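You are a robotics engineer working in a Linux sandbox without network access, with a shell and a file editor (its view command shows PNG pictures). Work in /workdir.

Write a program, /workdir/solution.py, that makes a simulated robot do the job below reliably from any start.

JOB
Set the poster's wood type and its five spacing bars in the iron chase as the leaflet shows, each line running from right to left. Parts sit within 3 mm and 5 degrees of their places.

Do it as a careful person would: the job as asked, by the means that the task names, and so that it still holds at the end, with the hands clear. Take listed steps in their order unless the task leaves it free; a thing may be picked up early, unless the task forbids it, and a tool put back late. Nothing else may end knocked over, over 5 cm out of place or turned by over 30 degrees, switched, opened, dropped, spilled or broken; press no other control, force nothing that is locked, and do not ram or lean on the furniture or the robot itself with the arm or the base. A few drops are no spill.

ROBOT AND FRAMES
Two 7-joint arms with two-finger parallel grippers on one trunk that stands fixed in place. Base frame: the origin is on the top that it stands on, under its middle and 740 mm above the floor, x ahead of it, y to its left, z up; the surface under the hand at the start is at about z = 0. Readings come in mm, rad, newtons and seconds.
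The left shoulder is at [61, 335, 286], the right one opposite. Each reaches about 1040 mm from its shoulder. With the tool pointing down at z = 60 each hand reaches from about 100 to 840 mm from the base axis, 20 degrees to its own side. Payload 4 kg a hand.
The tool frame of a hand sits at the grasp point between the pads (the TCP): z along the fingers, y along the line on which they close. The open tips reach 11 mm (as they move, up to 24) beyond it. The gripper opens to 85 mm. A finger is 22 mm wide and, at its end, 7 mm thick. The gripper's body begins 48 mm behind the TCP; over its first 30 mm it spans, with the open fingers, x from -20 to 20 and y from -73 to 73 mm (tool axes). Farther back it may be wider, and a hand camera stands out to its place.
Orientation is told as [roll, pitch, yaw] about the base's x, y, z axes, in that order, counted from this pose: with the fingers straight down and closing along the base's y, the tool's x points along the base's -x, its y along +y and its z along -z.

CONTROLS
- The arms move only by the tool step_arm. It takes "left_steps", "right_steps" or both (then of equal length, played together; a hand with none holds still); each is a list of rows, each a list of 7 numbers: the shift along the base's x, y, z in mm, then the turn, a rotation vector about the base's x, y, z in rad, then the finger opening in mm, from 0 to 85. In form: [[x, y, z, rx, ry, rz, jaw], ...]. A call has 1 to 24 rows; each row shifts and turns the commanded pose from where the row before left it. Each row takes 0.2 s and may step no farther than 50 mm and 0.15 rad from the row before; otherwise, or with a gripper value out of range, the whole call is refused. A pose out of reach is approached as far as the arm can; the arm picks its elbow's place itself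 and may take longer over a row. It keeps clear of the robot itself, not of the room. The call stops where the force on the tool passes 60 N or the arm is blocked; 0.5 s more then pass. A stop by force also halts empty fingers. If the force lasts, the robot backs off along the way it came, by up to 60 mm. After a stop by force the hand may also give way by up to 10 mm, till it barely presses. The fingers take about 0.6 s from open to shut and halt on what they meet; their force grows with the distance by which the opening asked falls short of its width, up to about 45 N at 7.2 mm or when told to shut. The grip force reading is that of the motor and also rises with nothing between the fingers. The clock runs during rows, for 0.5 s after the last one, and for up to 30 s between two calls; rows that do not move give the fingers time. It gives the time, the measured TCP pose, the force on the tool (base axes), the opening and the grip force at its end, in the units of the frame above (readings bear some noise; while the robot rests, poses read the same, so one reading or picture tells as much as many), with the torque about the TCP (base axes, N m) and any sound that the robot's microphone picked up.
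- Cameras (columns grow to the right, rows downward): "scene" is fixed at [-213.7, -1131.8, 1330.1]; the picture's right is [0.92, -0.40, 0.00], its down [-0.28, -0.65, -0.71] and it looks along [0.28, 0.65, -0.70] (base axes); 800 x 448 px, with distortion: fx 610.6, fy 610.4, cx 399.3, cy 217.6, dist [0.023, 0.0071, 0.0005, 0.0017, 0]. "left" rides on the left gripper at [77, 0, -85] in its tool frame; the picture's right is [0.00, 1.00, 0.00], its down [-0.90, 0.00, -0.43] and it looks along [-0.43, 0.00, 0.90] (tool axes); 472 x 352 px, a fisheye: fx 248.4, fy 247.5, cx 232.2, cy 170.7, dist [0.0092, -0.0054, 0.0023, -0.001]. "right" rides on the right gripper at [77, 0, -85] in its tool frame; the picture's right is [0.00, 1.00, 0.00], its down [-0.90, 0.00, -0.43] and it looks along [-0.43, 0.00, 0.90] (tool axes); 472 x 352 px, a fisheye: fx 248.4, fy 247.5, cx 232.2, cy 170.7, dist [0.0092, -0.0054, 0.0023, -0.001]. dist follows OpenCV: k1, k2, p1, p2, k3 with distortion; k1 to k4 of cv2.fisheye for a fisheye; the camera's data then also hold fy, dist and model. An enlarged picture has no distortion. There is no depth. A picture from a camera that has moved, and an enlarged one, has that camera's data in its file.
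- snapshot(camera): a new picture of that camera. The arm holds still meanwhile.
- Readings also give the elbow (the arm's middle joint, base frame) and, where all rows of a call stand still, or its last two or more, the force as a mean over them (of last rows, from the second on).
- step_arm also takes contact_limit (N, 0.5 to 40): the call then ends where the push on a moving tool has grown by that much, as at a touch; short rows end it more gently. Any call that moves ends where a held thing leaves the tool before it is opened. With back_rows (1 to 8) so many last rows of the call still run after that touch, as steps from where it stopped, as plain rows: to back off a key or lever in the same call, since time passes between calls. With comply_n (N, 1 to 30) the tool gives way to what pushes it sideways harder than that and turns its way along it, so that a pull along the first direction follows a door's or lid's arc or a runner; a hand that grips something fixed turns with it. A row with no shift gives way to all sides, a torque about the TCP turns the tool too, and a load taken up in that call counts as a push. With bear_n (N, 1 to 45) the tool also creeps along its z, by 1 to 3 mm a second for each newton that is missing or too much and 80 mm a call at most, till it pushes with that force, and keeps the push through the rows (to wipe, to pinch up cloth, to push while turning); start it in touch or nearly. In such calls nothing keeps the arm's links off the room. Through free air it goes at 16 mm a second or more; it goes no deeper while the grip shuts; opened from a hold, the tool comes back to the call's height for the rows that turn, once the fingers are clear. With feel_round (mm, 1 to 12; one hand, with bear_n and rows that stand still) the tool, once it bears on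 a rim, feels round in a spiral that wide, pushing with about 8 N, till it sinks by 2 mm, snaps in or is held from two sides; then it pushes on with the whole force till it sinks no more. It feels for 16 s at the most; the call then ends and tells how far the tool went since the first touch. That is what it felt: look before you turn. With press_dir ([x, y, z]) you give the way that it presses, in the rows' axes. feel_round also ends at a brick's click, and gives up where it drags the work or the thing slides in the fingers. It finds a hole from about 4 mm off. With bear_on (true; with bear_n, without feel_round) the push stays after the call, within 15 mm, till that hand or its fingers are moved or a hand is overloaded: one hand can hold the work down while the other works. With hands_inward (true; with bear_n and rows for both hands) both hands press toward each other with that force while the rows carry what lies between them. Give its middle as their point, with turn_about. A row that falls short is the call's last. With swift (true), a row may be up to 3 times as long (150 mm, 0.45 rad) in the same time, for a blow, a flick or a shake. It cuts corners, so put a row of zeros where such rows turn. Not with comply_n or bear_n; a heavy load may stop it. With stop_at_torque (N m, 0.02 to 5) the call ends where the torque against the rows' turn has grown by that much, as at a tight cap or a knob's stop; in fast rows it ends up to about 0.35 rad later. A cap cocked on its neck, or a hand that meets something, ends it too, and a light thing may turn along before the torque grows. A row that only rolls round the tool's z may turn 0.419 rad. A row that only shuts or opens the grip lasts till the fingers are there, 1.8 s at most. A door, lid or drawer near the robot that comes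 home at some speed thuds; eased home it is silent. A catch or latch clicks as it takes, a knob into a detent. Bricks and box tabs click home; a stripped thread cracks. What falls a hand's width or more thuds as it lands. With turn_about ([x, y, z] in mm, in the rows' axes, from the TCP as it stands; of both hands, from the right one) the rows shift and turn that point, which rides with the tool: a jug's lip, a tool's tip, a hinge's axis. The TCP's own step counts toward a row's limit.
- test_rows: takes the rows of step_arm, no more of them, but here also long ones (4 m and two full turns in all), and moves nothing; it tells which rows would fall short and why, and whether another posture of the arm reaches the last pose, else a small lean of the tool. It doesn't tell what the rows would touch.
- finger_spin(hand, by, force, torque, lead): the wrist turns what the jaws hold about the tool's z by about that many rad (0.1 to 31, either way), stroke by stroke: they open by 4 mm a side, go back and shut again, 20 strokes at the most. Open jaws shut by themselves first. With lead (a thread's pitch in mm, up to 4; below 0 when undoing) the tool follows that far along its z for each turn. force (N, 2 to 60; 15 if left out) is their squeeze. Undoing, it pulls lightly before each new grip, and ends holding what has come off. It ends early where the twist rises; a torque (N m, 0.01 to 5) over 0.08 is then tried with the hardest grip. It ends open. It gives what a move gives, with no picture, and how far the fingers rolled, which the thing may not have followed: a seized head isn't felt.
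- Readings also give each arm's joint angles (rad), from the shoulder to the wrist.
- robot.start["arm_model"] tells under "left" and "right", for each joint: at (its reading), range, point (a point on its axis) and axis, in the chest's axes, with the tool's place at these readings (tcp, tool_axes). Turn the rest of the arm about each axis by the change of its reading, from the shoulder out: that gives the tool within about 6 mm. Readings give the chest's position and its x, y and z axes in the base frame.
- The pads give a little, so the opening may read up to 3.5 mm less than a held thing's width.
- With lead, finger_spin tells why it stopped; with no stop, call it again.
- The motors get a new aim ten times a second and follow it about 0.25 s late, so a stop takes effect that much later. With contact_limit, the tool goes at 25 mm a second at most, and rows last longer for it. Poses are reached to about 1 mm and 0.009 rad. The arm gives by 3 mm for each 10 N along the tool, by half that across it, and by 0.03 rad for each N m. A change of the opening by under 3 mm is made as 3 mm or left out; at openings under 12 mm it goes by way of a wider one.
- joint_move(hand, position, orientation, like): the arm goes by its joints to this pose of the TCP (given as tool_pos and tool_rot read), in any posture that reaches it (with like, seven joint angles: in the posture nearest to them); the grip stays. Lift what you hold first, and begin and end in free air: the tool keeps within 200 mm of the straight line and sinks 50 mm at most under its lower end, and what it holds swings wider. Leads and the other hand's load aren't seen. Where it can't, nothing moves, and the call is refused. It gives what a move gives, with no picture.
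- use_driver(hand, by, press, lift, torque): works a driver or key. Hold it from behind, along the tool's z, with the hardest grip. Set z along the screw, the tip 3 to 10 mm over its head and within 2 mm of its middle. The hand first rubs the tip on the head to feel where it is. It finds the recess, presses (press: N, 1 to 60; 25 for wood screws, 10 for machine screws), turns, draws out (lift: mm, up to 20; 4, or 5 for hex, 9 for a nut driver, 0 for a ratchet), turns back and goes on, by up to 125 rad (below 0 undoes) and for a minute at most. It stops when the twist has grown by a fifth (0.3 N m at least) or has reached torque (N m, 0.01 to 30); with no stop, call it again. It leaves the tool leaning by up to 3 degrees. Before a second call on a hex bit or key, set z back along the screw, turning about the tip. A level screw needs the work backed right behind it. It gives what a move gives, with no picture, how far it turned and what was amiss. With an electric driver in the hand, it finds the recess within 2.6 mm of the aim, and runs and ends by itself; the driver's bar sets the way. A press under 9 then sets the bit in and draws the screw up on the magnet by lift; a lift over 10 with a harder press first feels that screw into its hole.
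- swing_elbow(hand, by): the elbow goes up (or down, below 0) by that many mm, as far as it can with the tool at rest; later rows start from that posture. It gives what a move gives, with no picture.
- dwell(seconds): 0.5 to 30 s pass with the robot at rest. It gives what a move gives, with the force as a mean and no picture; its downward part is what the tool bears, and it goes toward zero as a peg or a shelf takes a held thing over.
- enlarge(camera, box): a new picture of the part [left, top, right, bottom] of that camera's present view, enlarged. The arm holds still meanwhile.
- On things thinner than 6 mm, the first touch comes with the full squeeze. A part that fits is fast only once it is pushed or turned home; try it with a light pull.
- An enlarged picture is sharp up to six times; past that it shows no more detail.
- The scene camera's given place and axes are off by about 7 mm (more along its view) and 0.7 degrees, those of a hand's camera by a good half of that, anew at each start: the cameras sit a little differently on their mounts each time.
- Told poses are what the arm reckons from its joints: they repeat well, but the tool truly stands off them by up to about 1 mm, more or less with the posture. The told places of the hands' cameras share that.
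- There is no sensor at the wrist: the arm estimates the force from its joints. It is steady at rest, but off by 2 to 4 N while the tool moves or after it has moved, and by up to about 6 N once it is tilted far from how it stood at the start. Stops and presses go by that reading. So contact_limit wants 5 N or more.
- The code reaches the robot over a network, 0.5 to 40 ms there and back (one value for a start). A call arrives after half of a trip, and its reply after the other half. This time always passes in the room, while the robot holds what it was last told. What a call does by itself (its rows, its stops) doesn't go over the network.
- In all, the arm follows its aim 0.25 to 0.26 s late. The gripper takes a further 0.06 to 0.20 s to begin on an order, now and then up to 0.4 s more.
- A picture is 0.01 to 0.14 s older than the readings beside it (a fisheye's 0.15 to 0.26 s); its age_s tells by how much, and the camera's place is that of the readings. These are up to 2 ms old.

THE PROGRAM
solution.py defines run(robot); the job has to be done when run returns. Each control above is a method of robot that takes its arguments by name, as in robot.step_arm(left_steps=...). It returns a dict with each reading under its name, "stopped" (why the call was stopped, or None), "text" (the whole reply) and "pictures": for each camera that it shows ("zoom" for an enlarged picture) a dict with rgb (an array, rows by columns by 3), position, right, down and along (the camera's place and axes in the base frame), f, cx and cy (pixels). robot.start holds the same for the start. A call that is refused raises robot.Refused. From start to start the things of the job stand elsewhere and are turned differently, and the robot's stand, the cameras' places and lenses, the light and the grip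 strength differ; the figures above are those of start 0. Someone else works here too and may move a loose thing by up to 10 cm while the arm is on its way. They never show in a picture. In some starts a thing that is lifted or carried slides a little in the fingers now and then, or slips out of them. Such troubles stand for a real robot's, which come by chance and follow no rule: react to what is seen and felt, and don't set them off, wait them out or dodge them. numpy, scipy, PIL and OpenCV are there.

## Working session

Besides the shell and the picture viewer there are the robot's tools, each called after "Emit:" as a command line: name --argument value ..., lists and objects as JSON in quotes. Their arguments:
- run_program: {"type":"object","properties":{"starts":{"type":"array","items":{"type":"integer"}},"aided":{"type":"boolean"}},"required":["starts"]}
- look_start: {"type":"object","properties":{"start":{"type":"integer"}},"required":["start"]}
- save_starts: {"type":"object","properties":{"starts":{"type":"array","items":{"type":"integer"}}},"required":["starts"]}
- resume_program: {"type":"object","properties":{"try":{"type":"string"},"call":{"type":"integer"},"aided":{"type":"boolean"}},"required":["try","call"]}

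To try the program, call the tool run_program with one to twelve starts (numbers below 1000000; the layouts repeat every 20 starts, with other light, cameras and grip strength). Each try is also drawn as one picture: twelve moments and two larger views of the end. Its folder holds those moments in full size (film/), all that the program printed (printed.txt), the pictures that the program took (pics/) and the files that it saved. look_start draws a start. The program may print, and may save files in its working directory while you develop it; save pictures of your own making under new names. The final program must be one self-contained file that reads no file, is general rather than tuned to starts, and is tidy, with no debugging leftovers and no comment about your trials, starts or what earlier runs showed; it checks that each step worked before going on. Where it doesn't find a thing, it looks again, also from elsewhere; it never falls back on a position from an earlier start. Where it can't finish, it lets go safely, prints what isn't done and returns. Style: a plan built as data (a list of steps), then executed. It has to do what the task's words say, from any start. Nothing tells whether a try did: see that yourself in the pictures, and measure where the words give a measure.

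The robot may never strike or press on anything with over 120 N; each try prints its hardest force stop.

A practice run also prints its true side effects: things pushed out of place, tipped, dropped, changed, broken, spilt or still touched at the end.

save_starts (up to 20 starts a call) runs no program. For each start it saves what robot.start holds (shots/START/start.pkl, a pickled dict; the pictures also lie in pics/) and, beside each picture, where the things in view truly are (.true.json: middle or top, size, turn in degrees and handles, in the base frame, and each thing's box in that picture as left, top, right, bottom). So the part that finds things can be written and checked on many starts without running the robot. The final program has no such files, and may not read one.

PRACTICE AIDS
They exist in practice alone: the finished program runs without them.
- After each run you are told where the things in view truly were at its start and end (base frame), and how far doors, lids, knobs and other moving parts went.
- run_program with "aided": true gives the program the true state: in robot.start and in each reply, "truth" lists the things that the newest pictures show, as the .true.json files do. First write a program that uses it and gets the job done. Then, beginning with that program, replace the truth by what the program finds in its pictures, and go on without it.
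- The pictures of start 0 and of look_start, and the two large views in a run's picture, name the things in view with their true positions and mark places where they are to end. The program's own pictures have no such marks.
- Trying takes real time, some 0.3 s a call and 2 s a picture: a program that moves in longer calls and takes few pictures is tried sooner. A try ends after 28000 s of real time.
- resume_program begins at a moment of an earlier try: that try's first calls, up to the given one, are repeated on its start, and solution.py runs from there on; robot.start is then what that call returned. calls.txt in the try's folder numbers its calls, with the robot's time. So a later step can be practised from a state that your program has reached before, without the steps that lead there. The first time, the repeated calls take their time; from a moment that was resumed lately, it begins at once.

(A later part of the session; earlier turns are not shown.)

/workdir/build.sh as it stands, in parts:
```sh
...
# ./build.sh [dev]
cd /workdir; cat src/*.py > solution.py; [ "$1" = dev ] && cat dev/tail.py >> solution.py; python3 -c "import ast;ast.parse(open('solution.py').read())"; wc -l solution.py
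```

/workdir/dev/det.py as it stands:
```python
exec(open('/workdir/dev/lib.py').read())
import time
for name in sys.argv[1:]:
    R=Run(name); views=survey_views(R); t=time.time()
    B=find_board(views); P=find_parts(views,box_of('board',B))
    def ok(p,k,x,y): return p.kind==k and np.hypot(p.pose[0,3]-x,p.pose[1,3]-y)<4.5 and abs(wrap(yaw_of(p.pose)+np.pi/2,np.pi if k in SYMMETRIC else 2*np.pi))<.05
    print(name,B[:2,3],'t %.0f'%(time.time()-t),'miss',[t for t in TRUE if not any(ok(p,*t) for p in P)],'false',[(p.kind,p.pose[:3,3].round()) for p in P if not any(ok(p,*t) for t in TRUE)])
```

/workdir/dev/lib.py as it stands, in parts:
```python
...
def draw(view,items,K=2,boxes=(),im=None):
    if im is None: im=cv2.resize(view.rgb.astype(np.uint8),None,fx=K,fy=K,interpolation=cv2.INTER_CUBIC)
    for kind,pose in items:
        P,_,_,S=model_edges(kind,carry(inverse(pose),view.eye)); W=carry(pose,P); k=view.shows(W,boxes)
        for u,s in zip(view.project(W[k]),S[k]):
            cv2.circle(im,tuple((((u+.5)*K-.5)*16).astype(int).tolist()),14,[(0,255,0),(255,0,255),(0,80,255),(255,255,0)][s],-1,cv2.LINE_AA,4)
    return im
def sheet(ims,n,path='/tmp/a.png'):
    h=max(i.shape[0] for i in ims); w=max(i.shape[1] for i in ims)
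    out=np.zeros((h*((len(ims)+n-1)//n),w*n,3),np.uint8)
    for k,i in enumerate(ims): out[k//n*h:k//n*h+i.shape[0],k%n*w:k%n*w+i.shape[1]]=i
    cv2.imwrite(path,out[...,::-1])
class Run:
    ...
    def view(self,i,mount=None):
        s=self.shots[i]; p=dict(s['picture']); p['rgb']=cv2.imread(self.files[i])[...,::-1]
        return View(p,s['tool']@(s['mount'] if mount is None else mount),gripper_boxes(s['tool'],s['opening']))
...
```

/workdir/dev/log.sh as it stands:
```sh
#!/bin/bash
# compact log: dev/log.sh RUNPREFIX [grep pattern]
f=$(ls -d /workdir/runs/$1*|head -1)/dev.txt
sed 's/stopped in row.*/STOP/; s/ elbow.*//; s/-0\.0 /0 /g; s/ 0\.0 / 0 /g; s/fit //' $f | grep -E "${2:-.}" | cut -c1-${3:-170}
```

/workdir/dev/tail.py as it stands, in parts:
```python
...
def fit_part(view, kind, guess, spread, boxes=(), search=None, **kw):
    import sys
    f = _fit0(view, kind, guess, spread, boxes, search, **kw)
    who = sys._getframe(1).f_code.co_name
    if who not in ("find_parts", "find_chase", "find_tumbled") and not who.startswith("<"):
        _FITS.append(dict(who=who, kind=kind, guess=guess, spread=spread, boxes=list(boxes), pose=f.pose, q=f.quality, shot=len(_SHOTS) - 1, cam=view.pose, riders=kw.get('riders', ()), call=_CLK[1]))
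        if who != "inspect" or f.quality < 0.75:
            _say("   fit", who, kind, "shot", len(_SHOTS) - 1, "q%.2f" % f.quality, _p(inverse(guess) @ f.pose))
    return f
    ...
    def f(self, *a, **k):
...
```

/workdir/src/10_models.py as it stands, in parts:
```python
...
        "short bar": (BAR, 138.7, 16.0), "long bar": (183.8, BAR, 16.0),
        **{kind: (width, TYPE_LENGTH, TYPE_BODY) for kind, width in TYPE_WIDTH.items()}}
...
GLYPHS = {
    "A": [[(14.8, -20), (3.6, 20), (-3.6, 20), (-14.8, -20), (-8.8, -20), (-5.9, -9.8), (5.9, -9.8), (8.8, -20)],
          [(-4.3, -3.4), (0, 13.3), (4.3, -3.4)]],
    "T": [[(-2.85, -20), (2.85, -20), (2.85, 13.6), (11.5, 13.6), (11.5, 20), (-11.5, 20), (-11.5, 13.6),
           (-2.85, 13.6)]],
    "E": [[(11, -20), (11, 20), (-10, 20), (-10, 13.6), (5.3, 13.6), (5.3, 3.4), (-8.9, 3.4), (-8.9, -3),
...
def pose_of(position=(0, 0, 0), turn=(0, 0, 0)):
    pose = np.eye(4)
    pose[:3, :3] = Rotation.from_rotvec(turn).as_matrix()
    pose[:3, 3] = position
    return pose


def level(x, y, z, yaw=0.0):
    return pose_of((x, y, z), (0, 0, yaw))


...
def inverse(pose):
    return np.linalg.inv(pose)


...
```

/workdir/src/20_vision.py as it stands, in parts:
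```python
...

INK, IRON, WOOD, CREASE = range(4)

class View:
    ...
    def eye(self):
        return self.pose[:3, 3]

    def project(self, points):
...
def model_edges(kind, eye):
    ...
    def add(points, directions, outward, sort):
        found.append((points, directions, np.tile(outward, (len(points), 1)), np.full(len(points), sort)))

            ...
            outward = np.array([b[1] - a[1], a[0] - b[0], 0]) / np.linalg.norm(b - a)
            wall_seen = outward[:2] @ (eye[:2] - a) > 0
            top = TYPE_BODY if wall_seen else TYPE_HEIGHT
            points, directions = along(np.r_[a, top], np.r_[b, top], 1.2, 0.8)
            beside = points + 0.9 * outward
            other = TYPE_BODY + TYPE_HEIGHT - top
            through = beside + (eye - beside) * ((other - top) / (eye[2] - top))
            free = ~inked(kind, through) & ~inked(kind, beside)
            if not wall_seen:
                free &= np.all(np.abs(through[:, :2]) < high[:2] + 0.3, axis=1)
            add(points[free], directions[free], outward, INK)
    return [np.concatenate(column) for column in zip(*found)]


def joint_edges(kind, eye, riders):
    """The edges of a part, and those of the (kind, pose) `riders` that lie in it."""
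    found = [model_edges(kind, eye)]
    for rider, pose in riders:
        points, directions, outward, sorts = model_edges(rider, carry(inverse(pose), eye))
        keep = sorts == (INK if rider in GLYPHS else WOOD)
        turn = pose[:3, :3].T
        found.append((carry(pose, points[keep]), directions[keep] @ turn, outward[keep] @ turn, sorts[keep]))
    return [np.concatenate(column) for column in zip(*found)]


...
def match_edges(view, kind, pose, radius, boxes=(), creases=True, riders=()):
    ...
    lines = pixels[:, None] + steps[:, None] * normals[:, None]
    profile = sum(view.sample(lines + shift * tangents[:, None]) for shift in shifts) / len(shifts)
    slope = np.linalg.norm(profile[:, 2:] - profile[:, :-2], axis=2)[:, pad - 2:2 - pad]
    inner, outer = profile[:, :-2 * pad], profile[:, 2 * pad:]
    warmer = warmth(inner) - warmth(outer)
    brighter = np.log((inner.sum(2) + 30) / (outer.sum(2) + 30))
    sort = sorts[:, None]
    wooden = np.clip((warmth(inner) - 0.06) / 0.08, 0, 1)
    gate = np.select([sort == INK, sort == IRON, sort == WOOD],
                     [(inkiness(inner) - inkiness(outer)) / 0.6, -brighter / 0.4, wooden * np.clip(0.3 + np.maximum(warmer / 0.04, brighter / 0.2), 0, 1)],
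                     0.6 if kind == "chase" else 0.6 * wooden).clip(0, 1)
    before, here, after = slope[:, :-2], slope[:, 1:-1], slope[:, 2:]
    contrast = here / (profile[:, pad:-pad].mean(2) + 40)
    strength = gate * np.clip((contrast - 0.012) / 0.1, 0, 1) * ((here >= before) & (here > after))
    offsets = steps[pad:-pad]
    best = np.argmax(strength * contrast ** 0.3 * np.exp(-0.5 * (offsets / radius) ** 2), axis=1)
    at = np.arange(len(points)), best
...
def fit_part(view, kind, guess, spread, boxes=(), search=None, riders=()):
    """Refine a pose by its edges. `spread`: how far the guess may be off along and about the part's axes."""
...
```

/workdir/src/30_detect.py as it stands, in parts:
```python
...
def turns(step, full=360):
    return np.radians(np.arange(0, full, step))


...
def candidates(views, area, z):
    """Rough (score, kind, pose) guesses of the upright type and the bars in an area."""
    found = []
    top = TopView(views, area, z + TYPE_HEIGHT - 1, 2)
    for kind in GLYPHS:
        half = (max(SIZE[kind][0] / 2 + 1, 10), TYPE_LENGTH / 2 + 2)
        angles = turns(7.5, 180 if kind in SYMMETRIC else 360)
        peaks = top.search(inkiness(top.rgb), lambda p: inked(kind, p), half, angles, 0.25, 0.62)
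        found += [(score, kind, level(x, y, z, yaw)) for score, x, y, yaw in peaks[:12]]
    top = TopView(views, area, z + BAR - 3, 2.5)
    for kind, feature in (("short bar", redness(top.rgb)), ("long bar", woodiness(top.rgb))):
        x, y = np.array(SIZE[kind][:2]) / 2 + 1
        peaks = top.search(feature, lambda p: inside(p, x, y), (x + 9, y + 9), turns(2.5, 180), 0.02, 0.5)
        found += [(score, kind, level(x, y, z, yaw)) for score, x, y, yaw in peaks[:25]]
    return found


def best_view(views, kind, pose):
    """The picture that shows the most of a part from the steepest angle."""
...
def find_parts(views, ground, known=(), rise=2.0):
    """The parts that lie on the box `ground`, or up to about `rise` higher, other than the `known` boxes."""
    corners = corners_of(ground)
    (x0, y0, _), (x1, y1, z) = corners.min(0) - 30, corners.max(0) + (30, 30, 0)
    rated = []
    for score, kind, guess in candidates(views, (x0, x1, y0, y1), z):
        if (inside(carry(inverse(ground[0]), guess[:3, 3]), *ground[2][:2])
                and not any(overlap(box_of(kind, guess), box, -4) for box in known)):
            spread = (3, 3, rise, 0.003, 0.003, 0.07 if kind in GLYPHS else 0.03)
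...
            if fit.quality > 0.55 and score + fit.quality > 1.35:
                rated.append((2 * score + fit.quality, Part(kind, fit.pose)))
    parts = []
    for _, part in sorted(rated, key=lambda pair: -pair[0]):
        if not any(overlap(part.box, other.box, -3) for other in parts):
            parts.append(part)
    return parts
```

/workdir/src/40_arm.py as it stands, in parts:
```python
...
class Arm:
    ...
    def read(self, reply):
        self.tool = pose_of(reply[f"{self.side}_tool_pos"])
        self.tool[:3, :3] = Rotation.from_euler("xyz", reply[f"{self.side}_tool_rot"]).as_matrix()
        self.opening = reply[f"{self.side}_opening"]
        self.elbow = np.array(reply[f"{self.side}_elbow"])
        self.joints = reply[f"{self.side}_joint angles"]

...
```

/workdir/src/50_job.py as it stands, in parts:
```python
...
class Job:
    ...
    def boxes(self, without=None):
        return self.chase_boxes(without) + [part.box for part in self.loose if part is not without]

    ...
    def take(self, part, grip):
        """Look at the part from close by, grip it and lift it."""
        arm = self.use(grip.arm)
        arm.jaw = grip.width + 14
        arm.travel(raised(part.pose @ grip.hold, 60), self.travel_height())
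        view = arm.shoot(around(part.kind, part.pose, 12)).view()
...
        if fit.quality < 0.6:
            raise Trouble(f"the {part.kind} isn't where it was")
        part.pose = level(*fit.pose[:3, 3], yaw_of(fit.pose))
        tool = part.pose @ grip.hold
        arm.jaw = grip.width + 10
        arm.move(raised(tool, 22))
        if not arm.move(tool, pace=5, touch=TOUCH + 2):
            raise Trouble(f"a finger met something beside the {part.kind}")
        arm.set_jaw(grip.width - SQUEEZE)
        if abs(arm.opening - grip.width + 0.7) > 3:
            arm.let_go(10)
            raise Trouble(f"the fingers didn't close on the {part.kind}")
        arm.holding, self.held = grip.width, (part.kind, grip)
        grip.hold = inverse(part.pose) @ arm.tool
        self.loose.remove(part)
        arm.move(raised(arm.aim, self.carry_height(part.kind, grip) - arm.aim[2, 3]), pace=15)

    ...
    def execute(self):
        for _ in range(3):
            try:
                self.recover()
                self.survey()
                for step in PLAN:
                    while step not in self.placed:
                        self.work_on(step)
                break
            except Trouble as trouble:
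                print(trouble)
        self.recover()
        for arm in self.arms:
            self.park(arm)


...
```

```bash
cd /workdir; cat > /tmp/t.py <<'E'
exec(open('/workdir/dev/lib.py').read())
R=Run('016'); ims=[]
for sh in (64,72):
    v=R.view(sh); im=None; K=5
    fs=[f for f in R.fits if f['shot']==sh and f['kind'] in GLYPHS]
    print([(f['kind'],round(f['q'],2)) for f in fs])
    im=draw(v,[(f['kind'],f['pose']) for f in fs],K)
    u=v.project(np.array([f['pose'][:3,3] for f in fs if f['kind']=='E'][:1]))[0]*K
    ims.append(im[int(u[1])-380:int(u[1])+300,int(u[0])-230:int(u[0])+260])
sheet(ims,2)
E
python3 /tmp/t.py
```

```text
[('A', 0.97), ('T', 0.99), ('E', 0.99), ('L', 1.0), ('I', 0.87)]
[('A', 0.98), ('T', 1.0), ('E', 0.97), ('L', 1.0), ('I', 0.79), ('E', 0.93), ('R', 0.98)]
```

View /tmp/a.png

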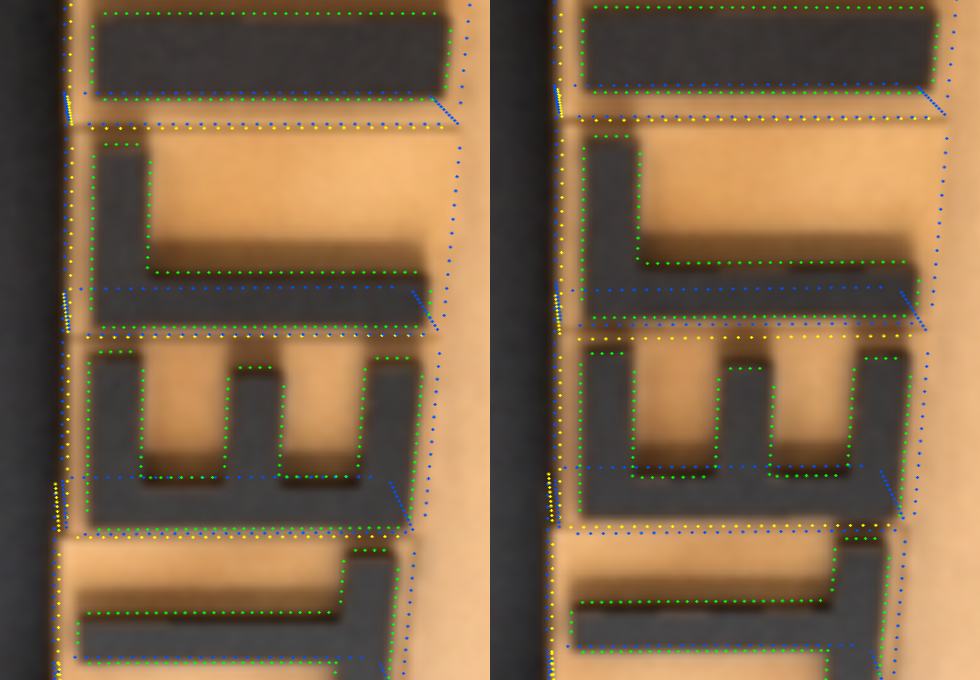

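```bash
cd /workdir; python3 - <<'E'
p='src/20_vision.py'; s=open(p).read()
s=s.replace("INK, IRON, WOOD, CREASE = range(4)","INK, BRINK, IRON, WOOD, CREASE = range(5)     # sorts of edges; a brink is ink against whatever lies behind the block")
s=s.replace('''            if not wall_seen:
                free &= np.all(np.abs(through[:, :2]) < high[:2] + 0.3, axis=1)
            add(points[free], directions[free], outward, INK)''','''            on_block = wall_seen | np.all(np.abs(through[:, :2]) < high[:2] + 0.3, axis=1)
            for chosen, sort in ((free & on_block, INK), (free & ~on_block, BRINK)):
                add(points[chosen], directions[chosen], outward, sort)''')
s=s.replace("keep = sorts == (INK if rider in GLYPHS else WOOD)","keep = sorts <= BRINK if rider in GLYPHS else sorts == WOOD")
s=s.replace("np.select([sort == INK, sort == IRON","np.select([sort <= BRINK, sort == IRON")
s+='''def fit_loose(view, kind, guess, spread, boxes=()):
    """Like fit_part, but tried from several places along a bar, whose ends are easily mistaken."""
    lengthwise = np.eye(3)[np.argmax(SIZE[kind])]
    shifts = (0,) if kind in GLYPHS else (0, -6, 6)
    fits = [fit_part(view, kind, guess @ pose_of(shift * lengthwise), spread, boxes, search=5) for shift in shifts]
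    return max(fits, key=lambda fit: round(fit.quality, 1))


'''
open(p,'w').write(s)
p='src/30_detect.py'; s=open(p).read()
s=s.replace("fit = fit_part(best_view(views, kind, guess), kind, guess, spread, search=5)\n            if fit.quality > 0.55 and score + fit.quality > 1.35:","fit = fit_loose(best_view(views, kind, guess), kind, guess, spread)\n            if fit.quality > 0.55 and score + fit.quality > 1.33:")
s=s.replace("turns(2.5, 180), 0.02, 0.5)","turns(2.5, 180), 0.02, 0.62)").replace("peaks[:25]","peaks[:15]")
open(p,'w').write(s)
p='src/50_job.py'; s=open(p).read()
s=s.replace("fit = fit_part(view, part.kind, part.pose, (3, 3, 1, 0.003, 0.003, 0.04), self.boxes(part))\n        if fit.quality < 0.6:","fit = fit_loose(view, part.kind, part.pose, (3, 3, 1, 0.003, 0.003, 0.04), self.boxes(part))\n        if fit.quality < 0.63:")
s=s.replace("for _ in range(3):\n            try:","for _ in range(5):\n            try:")
open(p,'w').write(s)
p='dev/tail.py'; s=open(p).read()
s=s.replace('''    who = sys._getframe(1).f_code.co_name
''','''    fr = sys._getframe(1)
    while fr.f_code.co_name in ("fit_loose", "<listcomp>"): fr = fr.f_back
    who = fr.f_code.co_name
''')
open(p,'w').write(s)
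p='dev/lib.py'; s=open(p).read()
s=s.replace("[(0,255,0),(255,0,255)","[(0,255,0),(0,255,255),(255,0,255)")
open(p,'w').write(s)
E
cat > /tmp/t.py <<'E'
exec(open('/workdir/dev/lib.py').read())
R=Run('016'); out={}
for f in R.fits:
    if f['who'] in('inspect',) and f['kind'] in GLYPHS and f['shot']>=68:
        print(f['kind'],[ '%.1f/%.2f'%((inverse(f['pose'])@g.pose)[0,3],g.quality) for g in [fit_part(R.view(f['shot']),f['kind'],f['pose']@level(d,0,0),f['spread'],f['boxes']) for d in (-1.5,0,1.5)]],end=' ')
    if f['who']=='look_in_hand': g=fit_part(R.view(f['shot']),f['kind'],f['guess'],f['spread']); out[f['shot']]=(f['kind'],round(g.quality,2),(inverse(f['pose'])@g.pose)[:3,3].round(1).tolist())
print(out)
E
python3 /tmp/t.py; python3 dev/det.py 010_start{1,4,5,7}; ./build.sh dev
```

```text
A ['-0.0/0.97', '-0.0/0.97', '-0.0/0.97'] T ['-0.0/1.00', '0.0/1.00', '0.0/1.00'] E ['-1.4/1.00', '-1.4/1.00', '-1.3/1.00'] L ['-0.0/0.96', '0.0/0.96', '0.0/0.96'] I ['-0.0/0.84', '-0.0/0.84', '-0.0/0.84'] E ['0.0/0.96', '0.0/0.96', '0.0/0.96'] A ['-0.0/0.96', '-0.0/0.96', '0.0/0.96'] T ['-0.0/1.00', '-0.0/1.00', '-0.0/1.00'] E ['-1.3/0.99', '-1.3/1.00', '-1.2/1.00'] L ['-0.0/1.00', '0.0/1.00', '0.0/1.00'] I ['-0.0/0.79', '0.0/0.78', '0.1/0.82'] E ['0.0/0.96', '0.1/0.96', '0.1/0.95'] R ['0.0/0.97', '0.0/0.98', '0.0/0.97'] {15: ('short bar', 0.98, [0.0, -0.0, 0.0]), 19: ('short bar', 0.97, [-0.0, -0.0, 0.0]), 31: ('long bar', 1.0, [0.7, 0.0, 0.1]), 42: ('long bar', 1.0, [-0.1, -0.0, -0.1]), 46: ('A', 0.78, [0.0, 0.0, 0.0]), 50: ('T', 0.84, [0.0, 0.0, 0.0]), 54: ('E', 0.74, [0.0, -0.0, -0.0]), 58: ('L', 0.86, [0.0, 0.0, 0.0]), 62: ('I', 0.96, [0.1, 0.0, -0.1]), 66: ('E', 0.74, [0.0, 0.0, -0.1]), 70: ('R', 0.84, [0.0, 0.0, -0.0])}
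010_start1 [306.  30.] t 14 miss [] false []
010_start4 [300.  30.] t 14 miss [] false []
010_start5 [306.  30.] t 13 miss [] false []
010_start7 [306.  30.] t 14 miss [] false []
1278 solution.py
```

Emit:
run_program --starts '[2,4]'

```text
start 2: the program ran to its end; ended at 705 s after 433 calls; force stops 0; side effects: none; picture: runs/017_start2/film.png
truly, at the start (base frame, mm): iron type chase middle [260.0, 128.0, 23.0], turned -90.0 degrees; short spacing bar middle [285.0, 296.0, 20.0], turned -90.0 degrees; short spacing bar middle [285.0, -152.0, 20.0], turned -90.0 degrees; long spacing bar middle [385.0, 128.0, 20.0], turned -90.0 degrees; long spacing bar middle [433.0, 128.0, 20.0], turned -90.0 degrees; long spacing bar middle [180.0, -272.0, 20.0], turned -90.0 degrees; letter a block middle [250.0, -285.0, 24.0], turned -90.0 degrees; letter t block middle [327.0, 431.0, 24.0], turned -90.0 degrees; letter e block middle [327.0, 363.0, 24.0], turned -90.0 degrees; letter l block middle [250.0, -217.0, 24.0], turned -90.0 degrees; letter i block middle [404.0, -285.0, 24.0], turned -90.0 degrees; letter e block middle [250.0, 431.0, 24.0], turned -90.0 degrees; letter r block middle [250.0, 363.0, 24.0], turned -90.0 degrees; letter o block middle [327.0, -217.0, 24.0], turned -90.0 degrees; letter u block middle [404.0, 363.0, 24.0], turned -90.0 degrees; letter v block middle [250.0, -353.0, 24.0], turned -90.0 degrees
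truly, at the end (base frame, mm): iron type chase middle [260.0, 128.0, 23.0], turned -90.0 degrees; short spacing bar middle [260.0, 228.0, 25.0], turned -90.0 degrees; short spacing bar middle [260.0, 27.0, 25.0], turned -90.0 degrees; long spacing bar middle [322.0, 128.0, 25.0], turned -90.0 degrees; long spacing bar middle [199.0, 128.0, 25.0], turned -90.0 degrees; long spacing bar middle [257.0, 128.0, 28.0], turned -90.0 degrees; letter a block middle [291.0, 52.0, 29.0], turned -90.0 degrees; letter t block middle [291.0, 83.0, 29.0], turned -90.0 degrees; letter e block middle [291.0, 110.0, 29.0], turned -90.0 degrees; letter l block middle [291.0, 135.0, 29.0], turned -90.0 degrees; letter i block middle [291.0, 156.0, 29.0], turned -90.0 degrees; letter e block middle [250.0, 431.0, 24.0], turned -90.0 degrees; letter r block middle [250.0, 363.0, 24.0], turned -90.0 degrees; letter o block middle [327.0, -217.0, 24.0], turned -90.0 degrees; letter u block middle [404.0, 363.0, 24.0], turned -90.0 degrees; letter v block middle [250.0, -353.0, 24.0], turned -90.0 degrees
the short bar isn't where it was
the part slipped out of the fingers
the I isn't where it was
the left arm didn't get there: it fell short
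no long bar is in view

start 4: the program ran to its end; ended at 842 s after 567 calls; force stops 0; side effects: none; picture: runs/017_start4/film.png
truly, at the start (base frame, mm): iron type chase middle [260.0, 128.0, 23.0], turned -90.0 degrees; short spacing bar middle [285.0, 296.0, 20.0], turned -90.0 degrees; short spacing bar middle [285.0, -152.0, 20.0], turned -90.0 degrees; long spacing bar middle [385.0, 128.0, 20.0], turned -90.0 degrees; long spacing bar middle [433.0, 128.0, 20.0], turned -90.0 degrees; long spacing bar middle [180.0, -272.0, 20.0], turned -90.0 degrees; letter a block middle [250.0, -285.0, 24.0], turned -90.0 degrees; letter t block middle [327.0, 431.0, 24.0], turned -90.0 degrees; letter e block middle [327.0, 363.0, 24.0], turned -90.0 degrees; letter l block middle [250.0, -217.0, 24.0], turned -90.0 degrees; letter i block middle [404.0, -285.0, 24.0], turned -90.0 degrees; letter e block middle [250.0, 431.0, 24.0], turned -90.0 degrees; letter r block middle [250.0, 363.0, 24.0], turned -90.0 degrees; letter o block middle [327.0, -217.0, 24.0], turned -90.0 degrees; letter u block middle [404.0, 363.0, 24.0], turned -90.0 degrees; letter v block middle [250.0, -353.0, 24.0], turned -90.0 degrees
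truly, at the end (base frame, mm): iron type chase middle [260.0, 128.0, 23.0], turned -90.0 degrees; short spacing bar middle [260.0, 228.0, 25.0], turned -90.0 degrees; short spacing bar middle [260.0, 27.0, 25.0], turned -90.0 degrees; long spacing bar middle [322.0, 128.0, 25.0], turned -90.0 degrees; long spacing bar middle [198.0, 128.0, 25.0], turned -90.0 degrees; long spacing bar middle [261.0, 128.0, 25.0], turned -90.0 degrees; letter a block middle [291.0, 52.0, 29.0], turned -90.0 degrees; letter t block middle [291.0, 83.0, 29.0], turned -90.0 degrees; letter e block middle [291.0, 109.0, 29.0], turned -90.0 degrees; letter l block middle [291.0, 135.0, 29.0], turned -90.0 degrees; letter i block middle [291.0, 156.0, 29.0], turned -90.0 degrees; letter e block middle [229.0, 138.0, 29.0], turned -90.0 degrees; letter r block middle [230.0, 165.0, 29.0], turned -90.0 degrees; letter o block middle [230.0, 50.0, 29.0], turned -90.0 degrees; letter u block middle [230.0, 79.0, 29.0], turned -90.0 degrees; letter v block middle [230.0, 109.0, 29.0], turned -90.0 degrees
no ! is in view
```

```bash
cd /workdir; echo "== 4"; dev/log.sh 017_start4 "send|TROUBLE|text|parts|END|put_down" 200 | tail -14; dev/log.sh 017_start4 "set:" 400 | tail -1;  echo "== 2"; dev/log.sh 017_start2 "TROUBLE|text|END|put_down|recover" 230; dev/log.sh 017_start2 | grep -B7 -A3 "TROUBLE.*\(slipped\|fell short\)" | grep -v "TROUBLE work_on"| head -40
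```

```text
== 4
   send 310 left [242.9 128.1 48.5 | -0.6 0 89.5] F [ 1.  -2.2  7.6] open 15.9 
   send 316 left [240.0 127.4 43.3 | 0 0.2 89.8] F [-0.4 -2.1  2.9] open 0 STOP
t=571 c=379 put_down V left[-3.3 -0.3 29.3 | -13.9 0.5 179.4] [300.0 -140.0 11.6 | 0 0 -90.0]
   send 381 left [299.0 -136.7 41.2 | -6.7 7.5 89.8] F [-1.1 -2.8  3. ] open 44.7 STOP
t=618 c=409 put_down E left[0.3 2.9 31.2 | -7.0 -7.0 -89.8] [300.0 -140.0 11.8 | 0 0 -90.1]
   send 411 left [303.1 -140.7 43.6 | 13.9 0 179.4] F [-0.2 -1.7  3.8] open 26.1 STOP
   send 430 left [229.3 136.4 55.2 | 1.1 1.3 -90.1] F [ 1.1 -1.2  5.8] open 44.7 
t=675 c=444 put_down R right[3.5 -0.2 29.3 | -0.1 8.7 -0.2] [300.0 -140.0 11.8 | 0 0 -90.0]
   send 446 right [300.9 -142.9 42.8 | 6.7 6.9 -89.8] F [-0.9 -1.1  2.4] open 44.7 STOP
   TROUBLE work_on no ! is in view
   parts 2 !(404,430,12,-90) I(232,213,11,90)
t=782 c=514 put_down ! left[0.6 0.2 29.7 | -0.1 0.1 -0.1] [300.0 -160.0 11.6 | 0 0 -90.1]
   send 516 left [299.8 -160.0 41.5 | 0 0.2 -90.2] F [ 1.5 -0.7  3.1] open 44.7 STOP
END t=842 calls=548 real=811
   set: s(0.3,0.1,0.1) s(-0.2,0.1,-0.0) l(-0.1,0.4,0.0) l(0.1,-0.2,-0.1) A(0.5,0.5,-0.1) T(0.5,0.4,-0.2) E(0.8,0.4,0.0) L(0.7,0.4,0.1) I(0.9,0.5,0.2) E(0.8,0.4,0.1) R(0.4,0.4,-0.2) l(-0.1,1.2,-0.1) O(0.6,0.1,0.0) U(0.8,0.4,0.2) V(0.8,0.4,-0.1) E(0.5,-0.0,-0.0) R(0.9,0.5,0.2) T(1.0,0.6,0.0) !(0.3,0.6,-0.1)
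== 2
t=0 c=0 recover
   TROUBLE take the short bar isn't where it was
   TROUBLE work_on the short bar isn't where it was
t=142 c=69 recover
   TROUBLE take the part slipped out of the fingers
   TROUBLE work_on the part slipped out of the fingers
t=275 c=149 recover
   TROUBLE take the I isn't where it was
   TROUBLE work_on the I isn't where it was
t=481 c=286 recover
   TROUBLE push_home the left arm didn't get there: it fell short
   TROUBLE work_on the left arm didn't get there: it fell short
t=644 c=387 recover
   TROUBLE work_on no long bar is in view
t=678 c=408 recover
END t=705 calls=414 real=679
   set: s(0.7,0.3,-0.1) s(-0.0,0.2,-0.1) l(-0.1,0.4,0.0)
t=268 c=143 work_on long bar at (0, -61)
t=268 c=143 take long bar[433.2 127.4 12.2 | 0 0 -90.0] left[0.0 0 31.3 | 0 0.0 0.0]
   take long bar shot 34 q0.91 [0.2 -0.2 -0.3 | 0 0 0.0]
   take long bar shot 34 q0.07 [-0.1 -0.2 -0.7 | 0 0 0.0]
   take long bar shot 34 q0.00 [0 -0.2 -0.6 | 0 0 0.0]
   send 149 left [432.5 127.0 82.7 | 0 -0.3 -90.1] F [ 1.5 -1.1  0.1] open 8.0 STOP
   TROUBLE take the part slipped out of the fingers
t=275 c=149 recover
t=277 c=151 survey
t=300 c=166 inspect right
--
   take long bar shot 82 q0.01 [0 -0.4 0.2 | 0 0.0 -0.0]
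   look_in_hand long bar shot 83 q1.00 [-0.1 0.6 1.3 | 0 -0.2 -0.0]
   fit_chase chase shot 84 q1.00 [0.1 -0.2 -0.2 | 0 0 -0.1]
t=632 c=380 seat long bar at (0, 0) left[0.8 -0.1 29.6 | 0 0.2 179.8] [260.2 127.8 12.1 | 0 0 -90.1] [243.1 126.7 45.7 | 0.2 0.1 89.7]
   send 381 left [243.0 126.8 48.7 | 0 0.2 89.8] F [ 0.3 -0.5 -1.6] open 16.0 STOP
   seat [0.3 -17.1 2.0 | 0 -0.1 0.1]
t=636 c=383 push_home long bar at (0, 0) left
   TROUBLE push_home the left arm didn't get there: it fell short
t=644 c=387 recover
t=647 c=389 survey
t=674 c=405 inspect right
```

```bash
cd /workdir; cat build.sh; wc -l src/*.py dev/*; cat src/10_models.py
```

```text
#!/bin/bash
# ./build.sh [dev]
cd /workdir; cat src/*.py > solution.py; [ "$1" = dev ] && cat dev/tail.py >> solution.py; python3 -c "import ast;ast.parse(open('solution.py').read())"; wc -l solution.py
   150 src/10_models.py
   220 src/20_vision.py
   145 src/30_detect.py
   193 src/40_arm.py
   502 src/50_job.py
    17 dev/bars.py
    24 dev/cal0.py
     0 dev/cal2_left.pkl
     1 dev/cal2_right.pkl
     7 dev/det.py
  2442 dev/glyph_raw.pkl
    42 dev/glyphs.py
    39 dev/lib.py
     4 dev/log.sh
    28 dev/meas.py
    68 dev/tail.py
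  3882 total
"""Set a poster's wood type and spacing bars in the iron chase, as the leaflet shows.

Lengths are in mm, angles in rad, poses are 4x4 matrices in the base frame. A part's own frame
lies in the middle of its foot: X to the reader's right, Y to the top of the poster, Z up.
"""
from dataclasses import dataclass

import cv2
import numpy as np
from scipy.optimize import least_squares
from scipy.spatial.transform import Rotation

# ---------------------------------------------------------------- the parts

TYPE_WIDTH = {"A": 33.7, "T": 26.7, "E": 25.7, "L": 24.7, "I": 15.7, "R": 28.7, "O": 29.7, "U": 27.7, "V": 30.7,
              "!": 11.7}
TYPE_LENGTH, TYPE_BODY, TYPE_HEIGHT = 45.0, 21.0, 24.0
BAR, GAP = 15.75, 0.5
SIZE = {"board": (900.0, 300.0, 12.0), "chase": (249.0, 171.0, 21.0),
        "short bar": (BAR, 138.7, 16.0), "long bar": (183.8, BAR, 16.0),
        **{kind: (width, TYPE_LENGTH, TYPE_BODY) for kind, width in TYPE_WIDTH.items()}}
CHASE_WELL, CHASE_FLOOR = (217.3, 139.7), 5.0
SYMMETRIC = ("chase", "short bar", "long bar", "I", "O")
PAD_WIDTH, FINGER = 22.0, 12.4  # a finger's width, and its thickness a little above its end


def arc(centre_y, half_x, half_y, start, end):
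    """Points on a slightly squared ellipse, from one angle to another in degrees."""
    angles = np.radians(np.linspace(start, end, abs(end - start) // 15 + 1))
    x, y = (np.sign(v) * np.abs(v) ** 0.9 for v in (np.cos(angles), np.sin(angles)))
    return list(zip(half_x * x, centre_y + half_y * y))


# The mirrored faces of the type; the ink lies to the left of each outline.
GLYPHS = {
    "A": [[(14.8, -20), (3.6, 20), (-3.6, 20), (-14.8, -20), (-8.8, -20), (-5.9, -9.8), (5.9, -9.8), (8.8, -20)],
          [(-4.3, -3.4), (0, 13.3), (4.3, -3.4)]],
    "T": [[(-2.85, -20), (2.85, -20), (2.85, 13.6), (11.5, 13.6), (11.5, 20), (-11.5, 20), (-11.5, 13.6),
           (-2.85, 13.6)]],
    "E": [[(11, -20), (11, 20), (-10, 20), (-10, 13.6), (5.3, 13.6), (5.3, 3.4), (-8.9, 3.4), (-8.9, -3),
           (5.3, -3), (5.3, -13.6), (-11, -13.6), (-11, -20)]],
    "L": [[(-10.5, -20), (10.5, -20), (10.5, 20), (4.7, 20), (4.7, -13.6), (-10.5, -13.6)]],
    "I": [[(4.5, -20), (4.5, 20), (-4.5, 20), (-4.5, -20)]],
    "R": [[(12.4, -20), (12.4, 20), (-1, 20), (-6.2, 18.9), (-8.5, 17.3), (-10.3, 14.2), (-11.2, 11), (-11.2, 7),
           (-10.5, 3), (-8.4, -1.1), (-5.5, -3.6), (-12.4, -20), (-6.4, -20), (-0.2, -4.9), (6.7, -4.9), (6.7, -20)],
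          [(6.6, 1.7), (-1, 1.7), (-3.9, 2.7), (-5.3, 4.8), (-5.3, 10.3), (-4.2, 12.3), (-1.2, 13.6), (6.6, 13.6)]],
    "O": [arc(0, 13, 19.9, 0, 345), arc(0, 7.6, 13.7, 345, 0)],
    "U": [arc(-6, 11.85, 13.9, 180, 360) + [(11.85, 20), (6.3, 20)] + arc(-5, 6.3, 8.6, 360, 180)
          + [(-6.3, 20), (-11.85, 20)]],
    "V": [[(-2.9, -20), (2.9, -20), (13.4, 20), (7.5, 20), (0, -12.5), (-7.5, 20), (-13.4, 20)]],
    "!": [[(3.9, -20), (3.9, -12.3), (-3.9, -12.3), (-3.9, -20)], [(3.2, -8.1), (4, 20), (-4, 20), (-3.2, -8.1)]],
}


def height_of(kind):
    return TYPE_HEIGHT if kind in GLYPHS else SIZE[kind][2]


def inked(kind, points):
    """Which of these XY points of a type block lie on its raised letter."""
    inside = np.zeros(points.shape[:-1], bool)
    x, y = points[..., 0], points[..., 1]
    for outline in GLYPHS[kind]:
        for (x0, y0), (x1, y1) in zip(outline, outline[1:] + outline[:1]):
            if y0 != y1:
                inside ^= ((y0 > y) != (y1 > y)) & (x < x0 + (y - y0) * (x1 - x0) / (y1 - y0))
    return inside


# ---------------------------------------------------------------- poses


def pose_of(position=(0, 0, 0), turn=(0, 0, 0)):
    pose = np.eye(4)
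    pose[:3, :3] = Rotation.from_rotvec(turn).as_matrix()
    pose[:3, 3] = position
    return pose


def level(x, y, z, yaw=0.0):
    return pose_of((x, y, z), (0, 0, yaw))


def carry(pose, points):
    return np.asarray(points, float) @ pose[:3, :3].T + pose[:3, 3]


def inverse(pose):
    return np.linalg.inv(pose)


def turn_of(pose):
    return Rotation.from_matrix(pose[:3, :3]).as_rotvec()


def yaw_of(pose):
    return float(np.arctan2(pose[1, 0] - pose[0, 1], pose[0, 0] + pose[1, 1]))


def tilt_of(pose):
    return float(np.arccos(np.clip(pose[2, 2], -1, 1)))


def wrap(angle, period=2 * np.pi):
    return (angle + period / 2) % period - period / 2


def box_of(kind, pose):
    """A part's bounds as (pose, low corner, high corner)."""
    x, y, _ = SIZE[kind]
    return pose, np.array([-x / 2, -y / 2, 0]), np.array([x / 2, y / 2, height_of(kind)])


def corners_of(box):
    pose, low, high = box
    return carry(pose, [(x, y, z) for x in (low[0], high[0]) for y in (low[1], high[1]) for z in (low[2], high[2])])


def overlap(first, second, margin=0.0):
    """Whether two boxes come within about `margin` of each other (separating axes)."""
    a, b = first[0][:3, :3].T, second[0][:3, :3].T
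    axes = np.vstack([a, b, np.cross(a[:, None], b[None]).reshape(-1, 3)])
    lengths = np.linalg.norm(axes, axis=1)
    axes = axes[lengths > 0.05] / lengths[lengths > 0.05, None]
    p, q = corners_of(first) @ axes.T, corners_of(second) @ axes.T
    return bool(np.all((p.min(0) < q.max(0) + margin) & (q.min(0) < p.max(0) + margin)))


def rim_boxes(pose):
    (x, y, z), (well_x, well_y) = SIZE["chase"], CHASE_WELL
    spans = [(-x, -y, -well_x, y), (well_x, -y, x, y), (-x, -y, x, -well_y), (-x, well_y, x, y)]
    return [(pose, np.array([x0 / 2, y0 / 2, 0]), np.array([x1 / 2, y1 / 2, z])) for x0, y0, x1, y1 in spans]


def tip_reach(opening):
    """How far the finger tips reach beyond the TCP."""
    return float(np.interp(opening, (0, 16, 30, 45, 52, 65, 85), (24, 24.3, 23.7, 21.9, 20.6, 17.7, 11.3)))


def gripper_boxes(tool, opening):
    """Pads, knuckles, links and body of a gripper; `tool` has z up and the camera on its -x side."""
    half, tip = opening / 2, -tip_reach(opening)
    boxes = [(tool, np.array([-20, -75, 48]), np.array([20, 75, 78]))]
    for x, y0, y1, z in ((11, half, half + 7.2, tip), (11, half, half + FINGER, tip + 5), (14, half, half + 17, tip + 24),
                         (20, half - 2, 75, tip + 34)):
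        boxes += [(tool, np.array([-x, y0, z]), np.array([x, y1, 48])),
                  (tool, np.array([-x, -y1, z]), np.array([x, -y0, 48]))]
    return boxes
```

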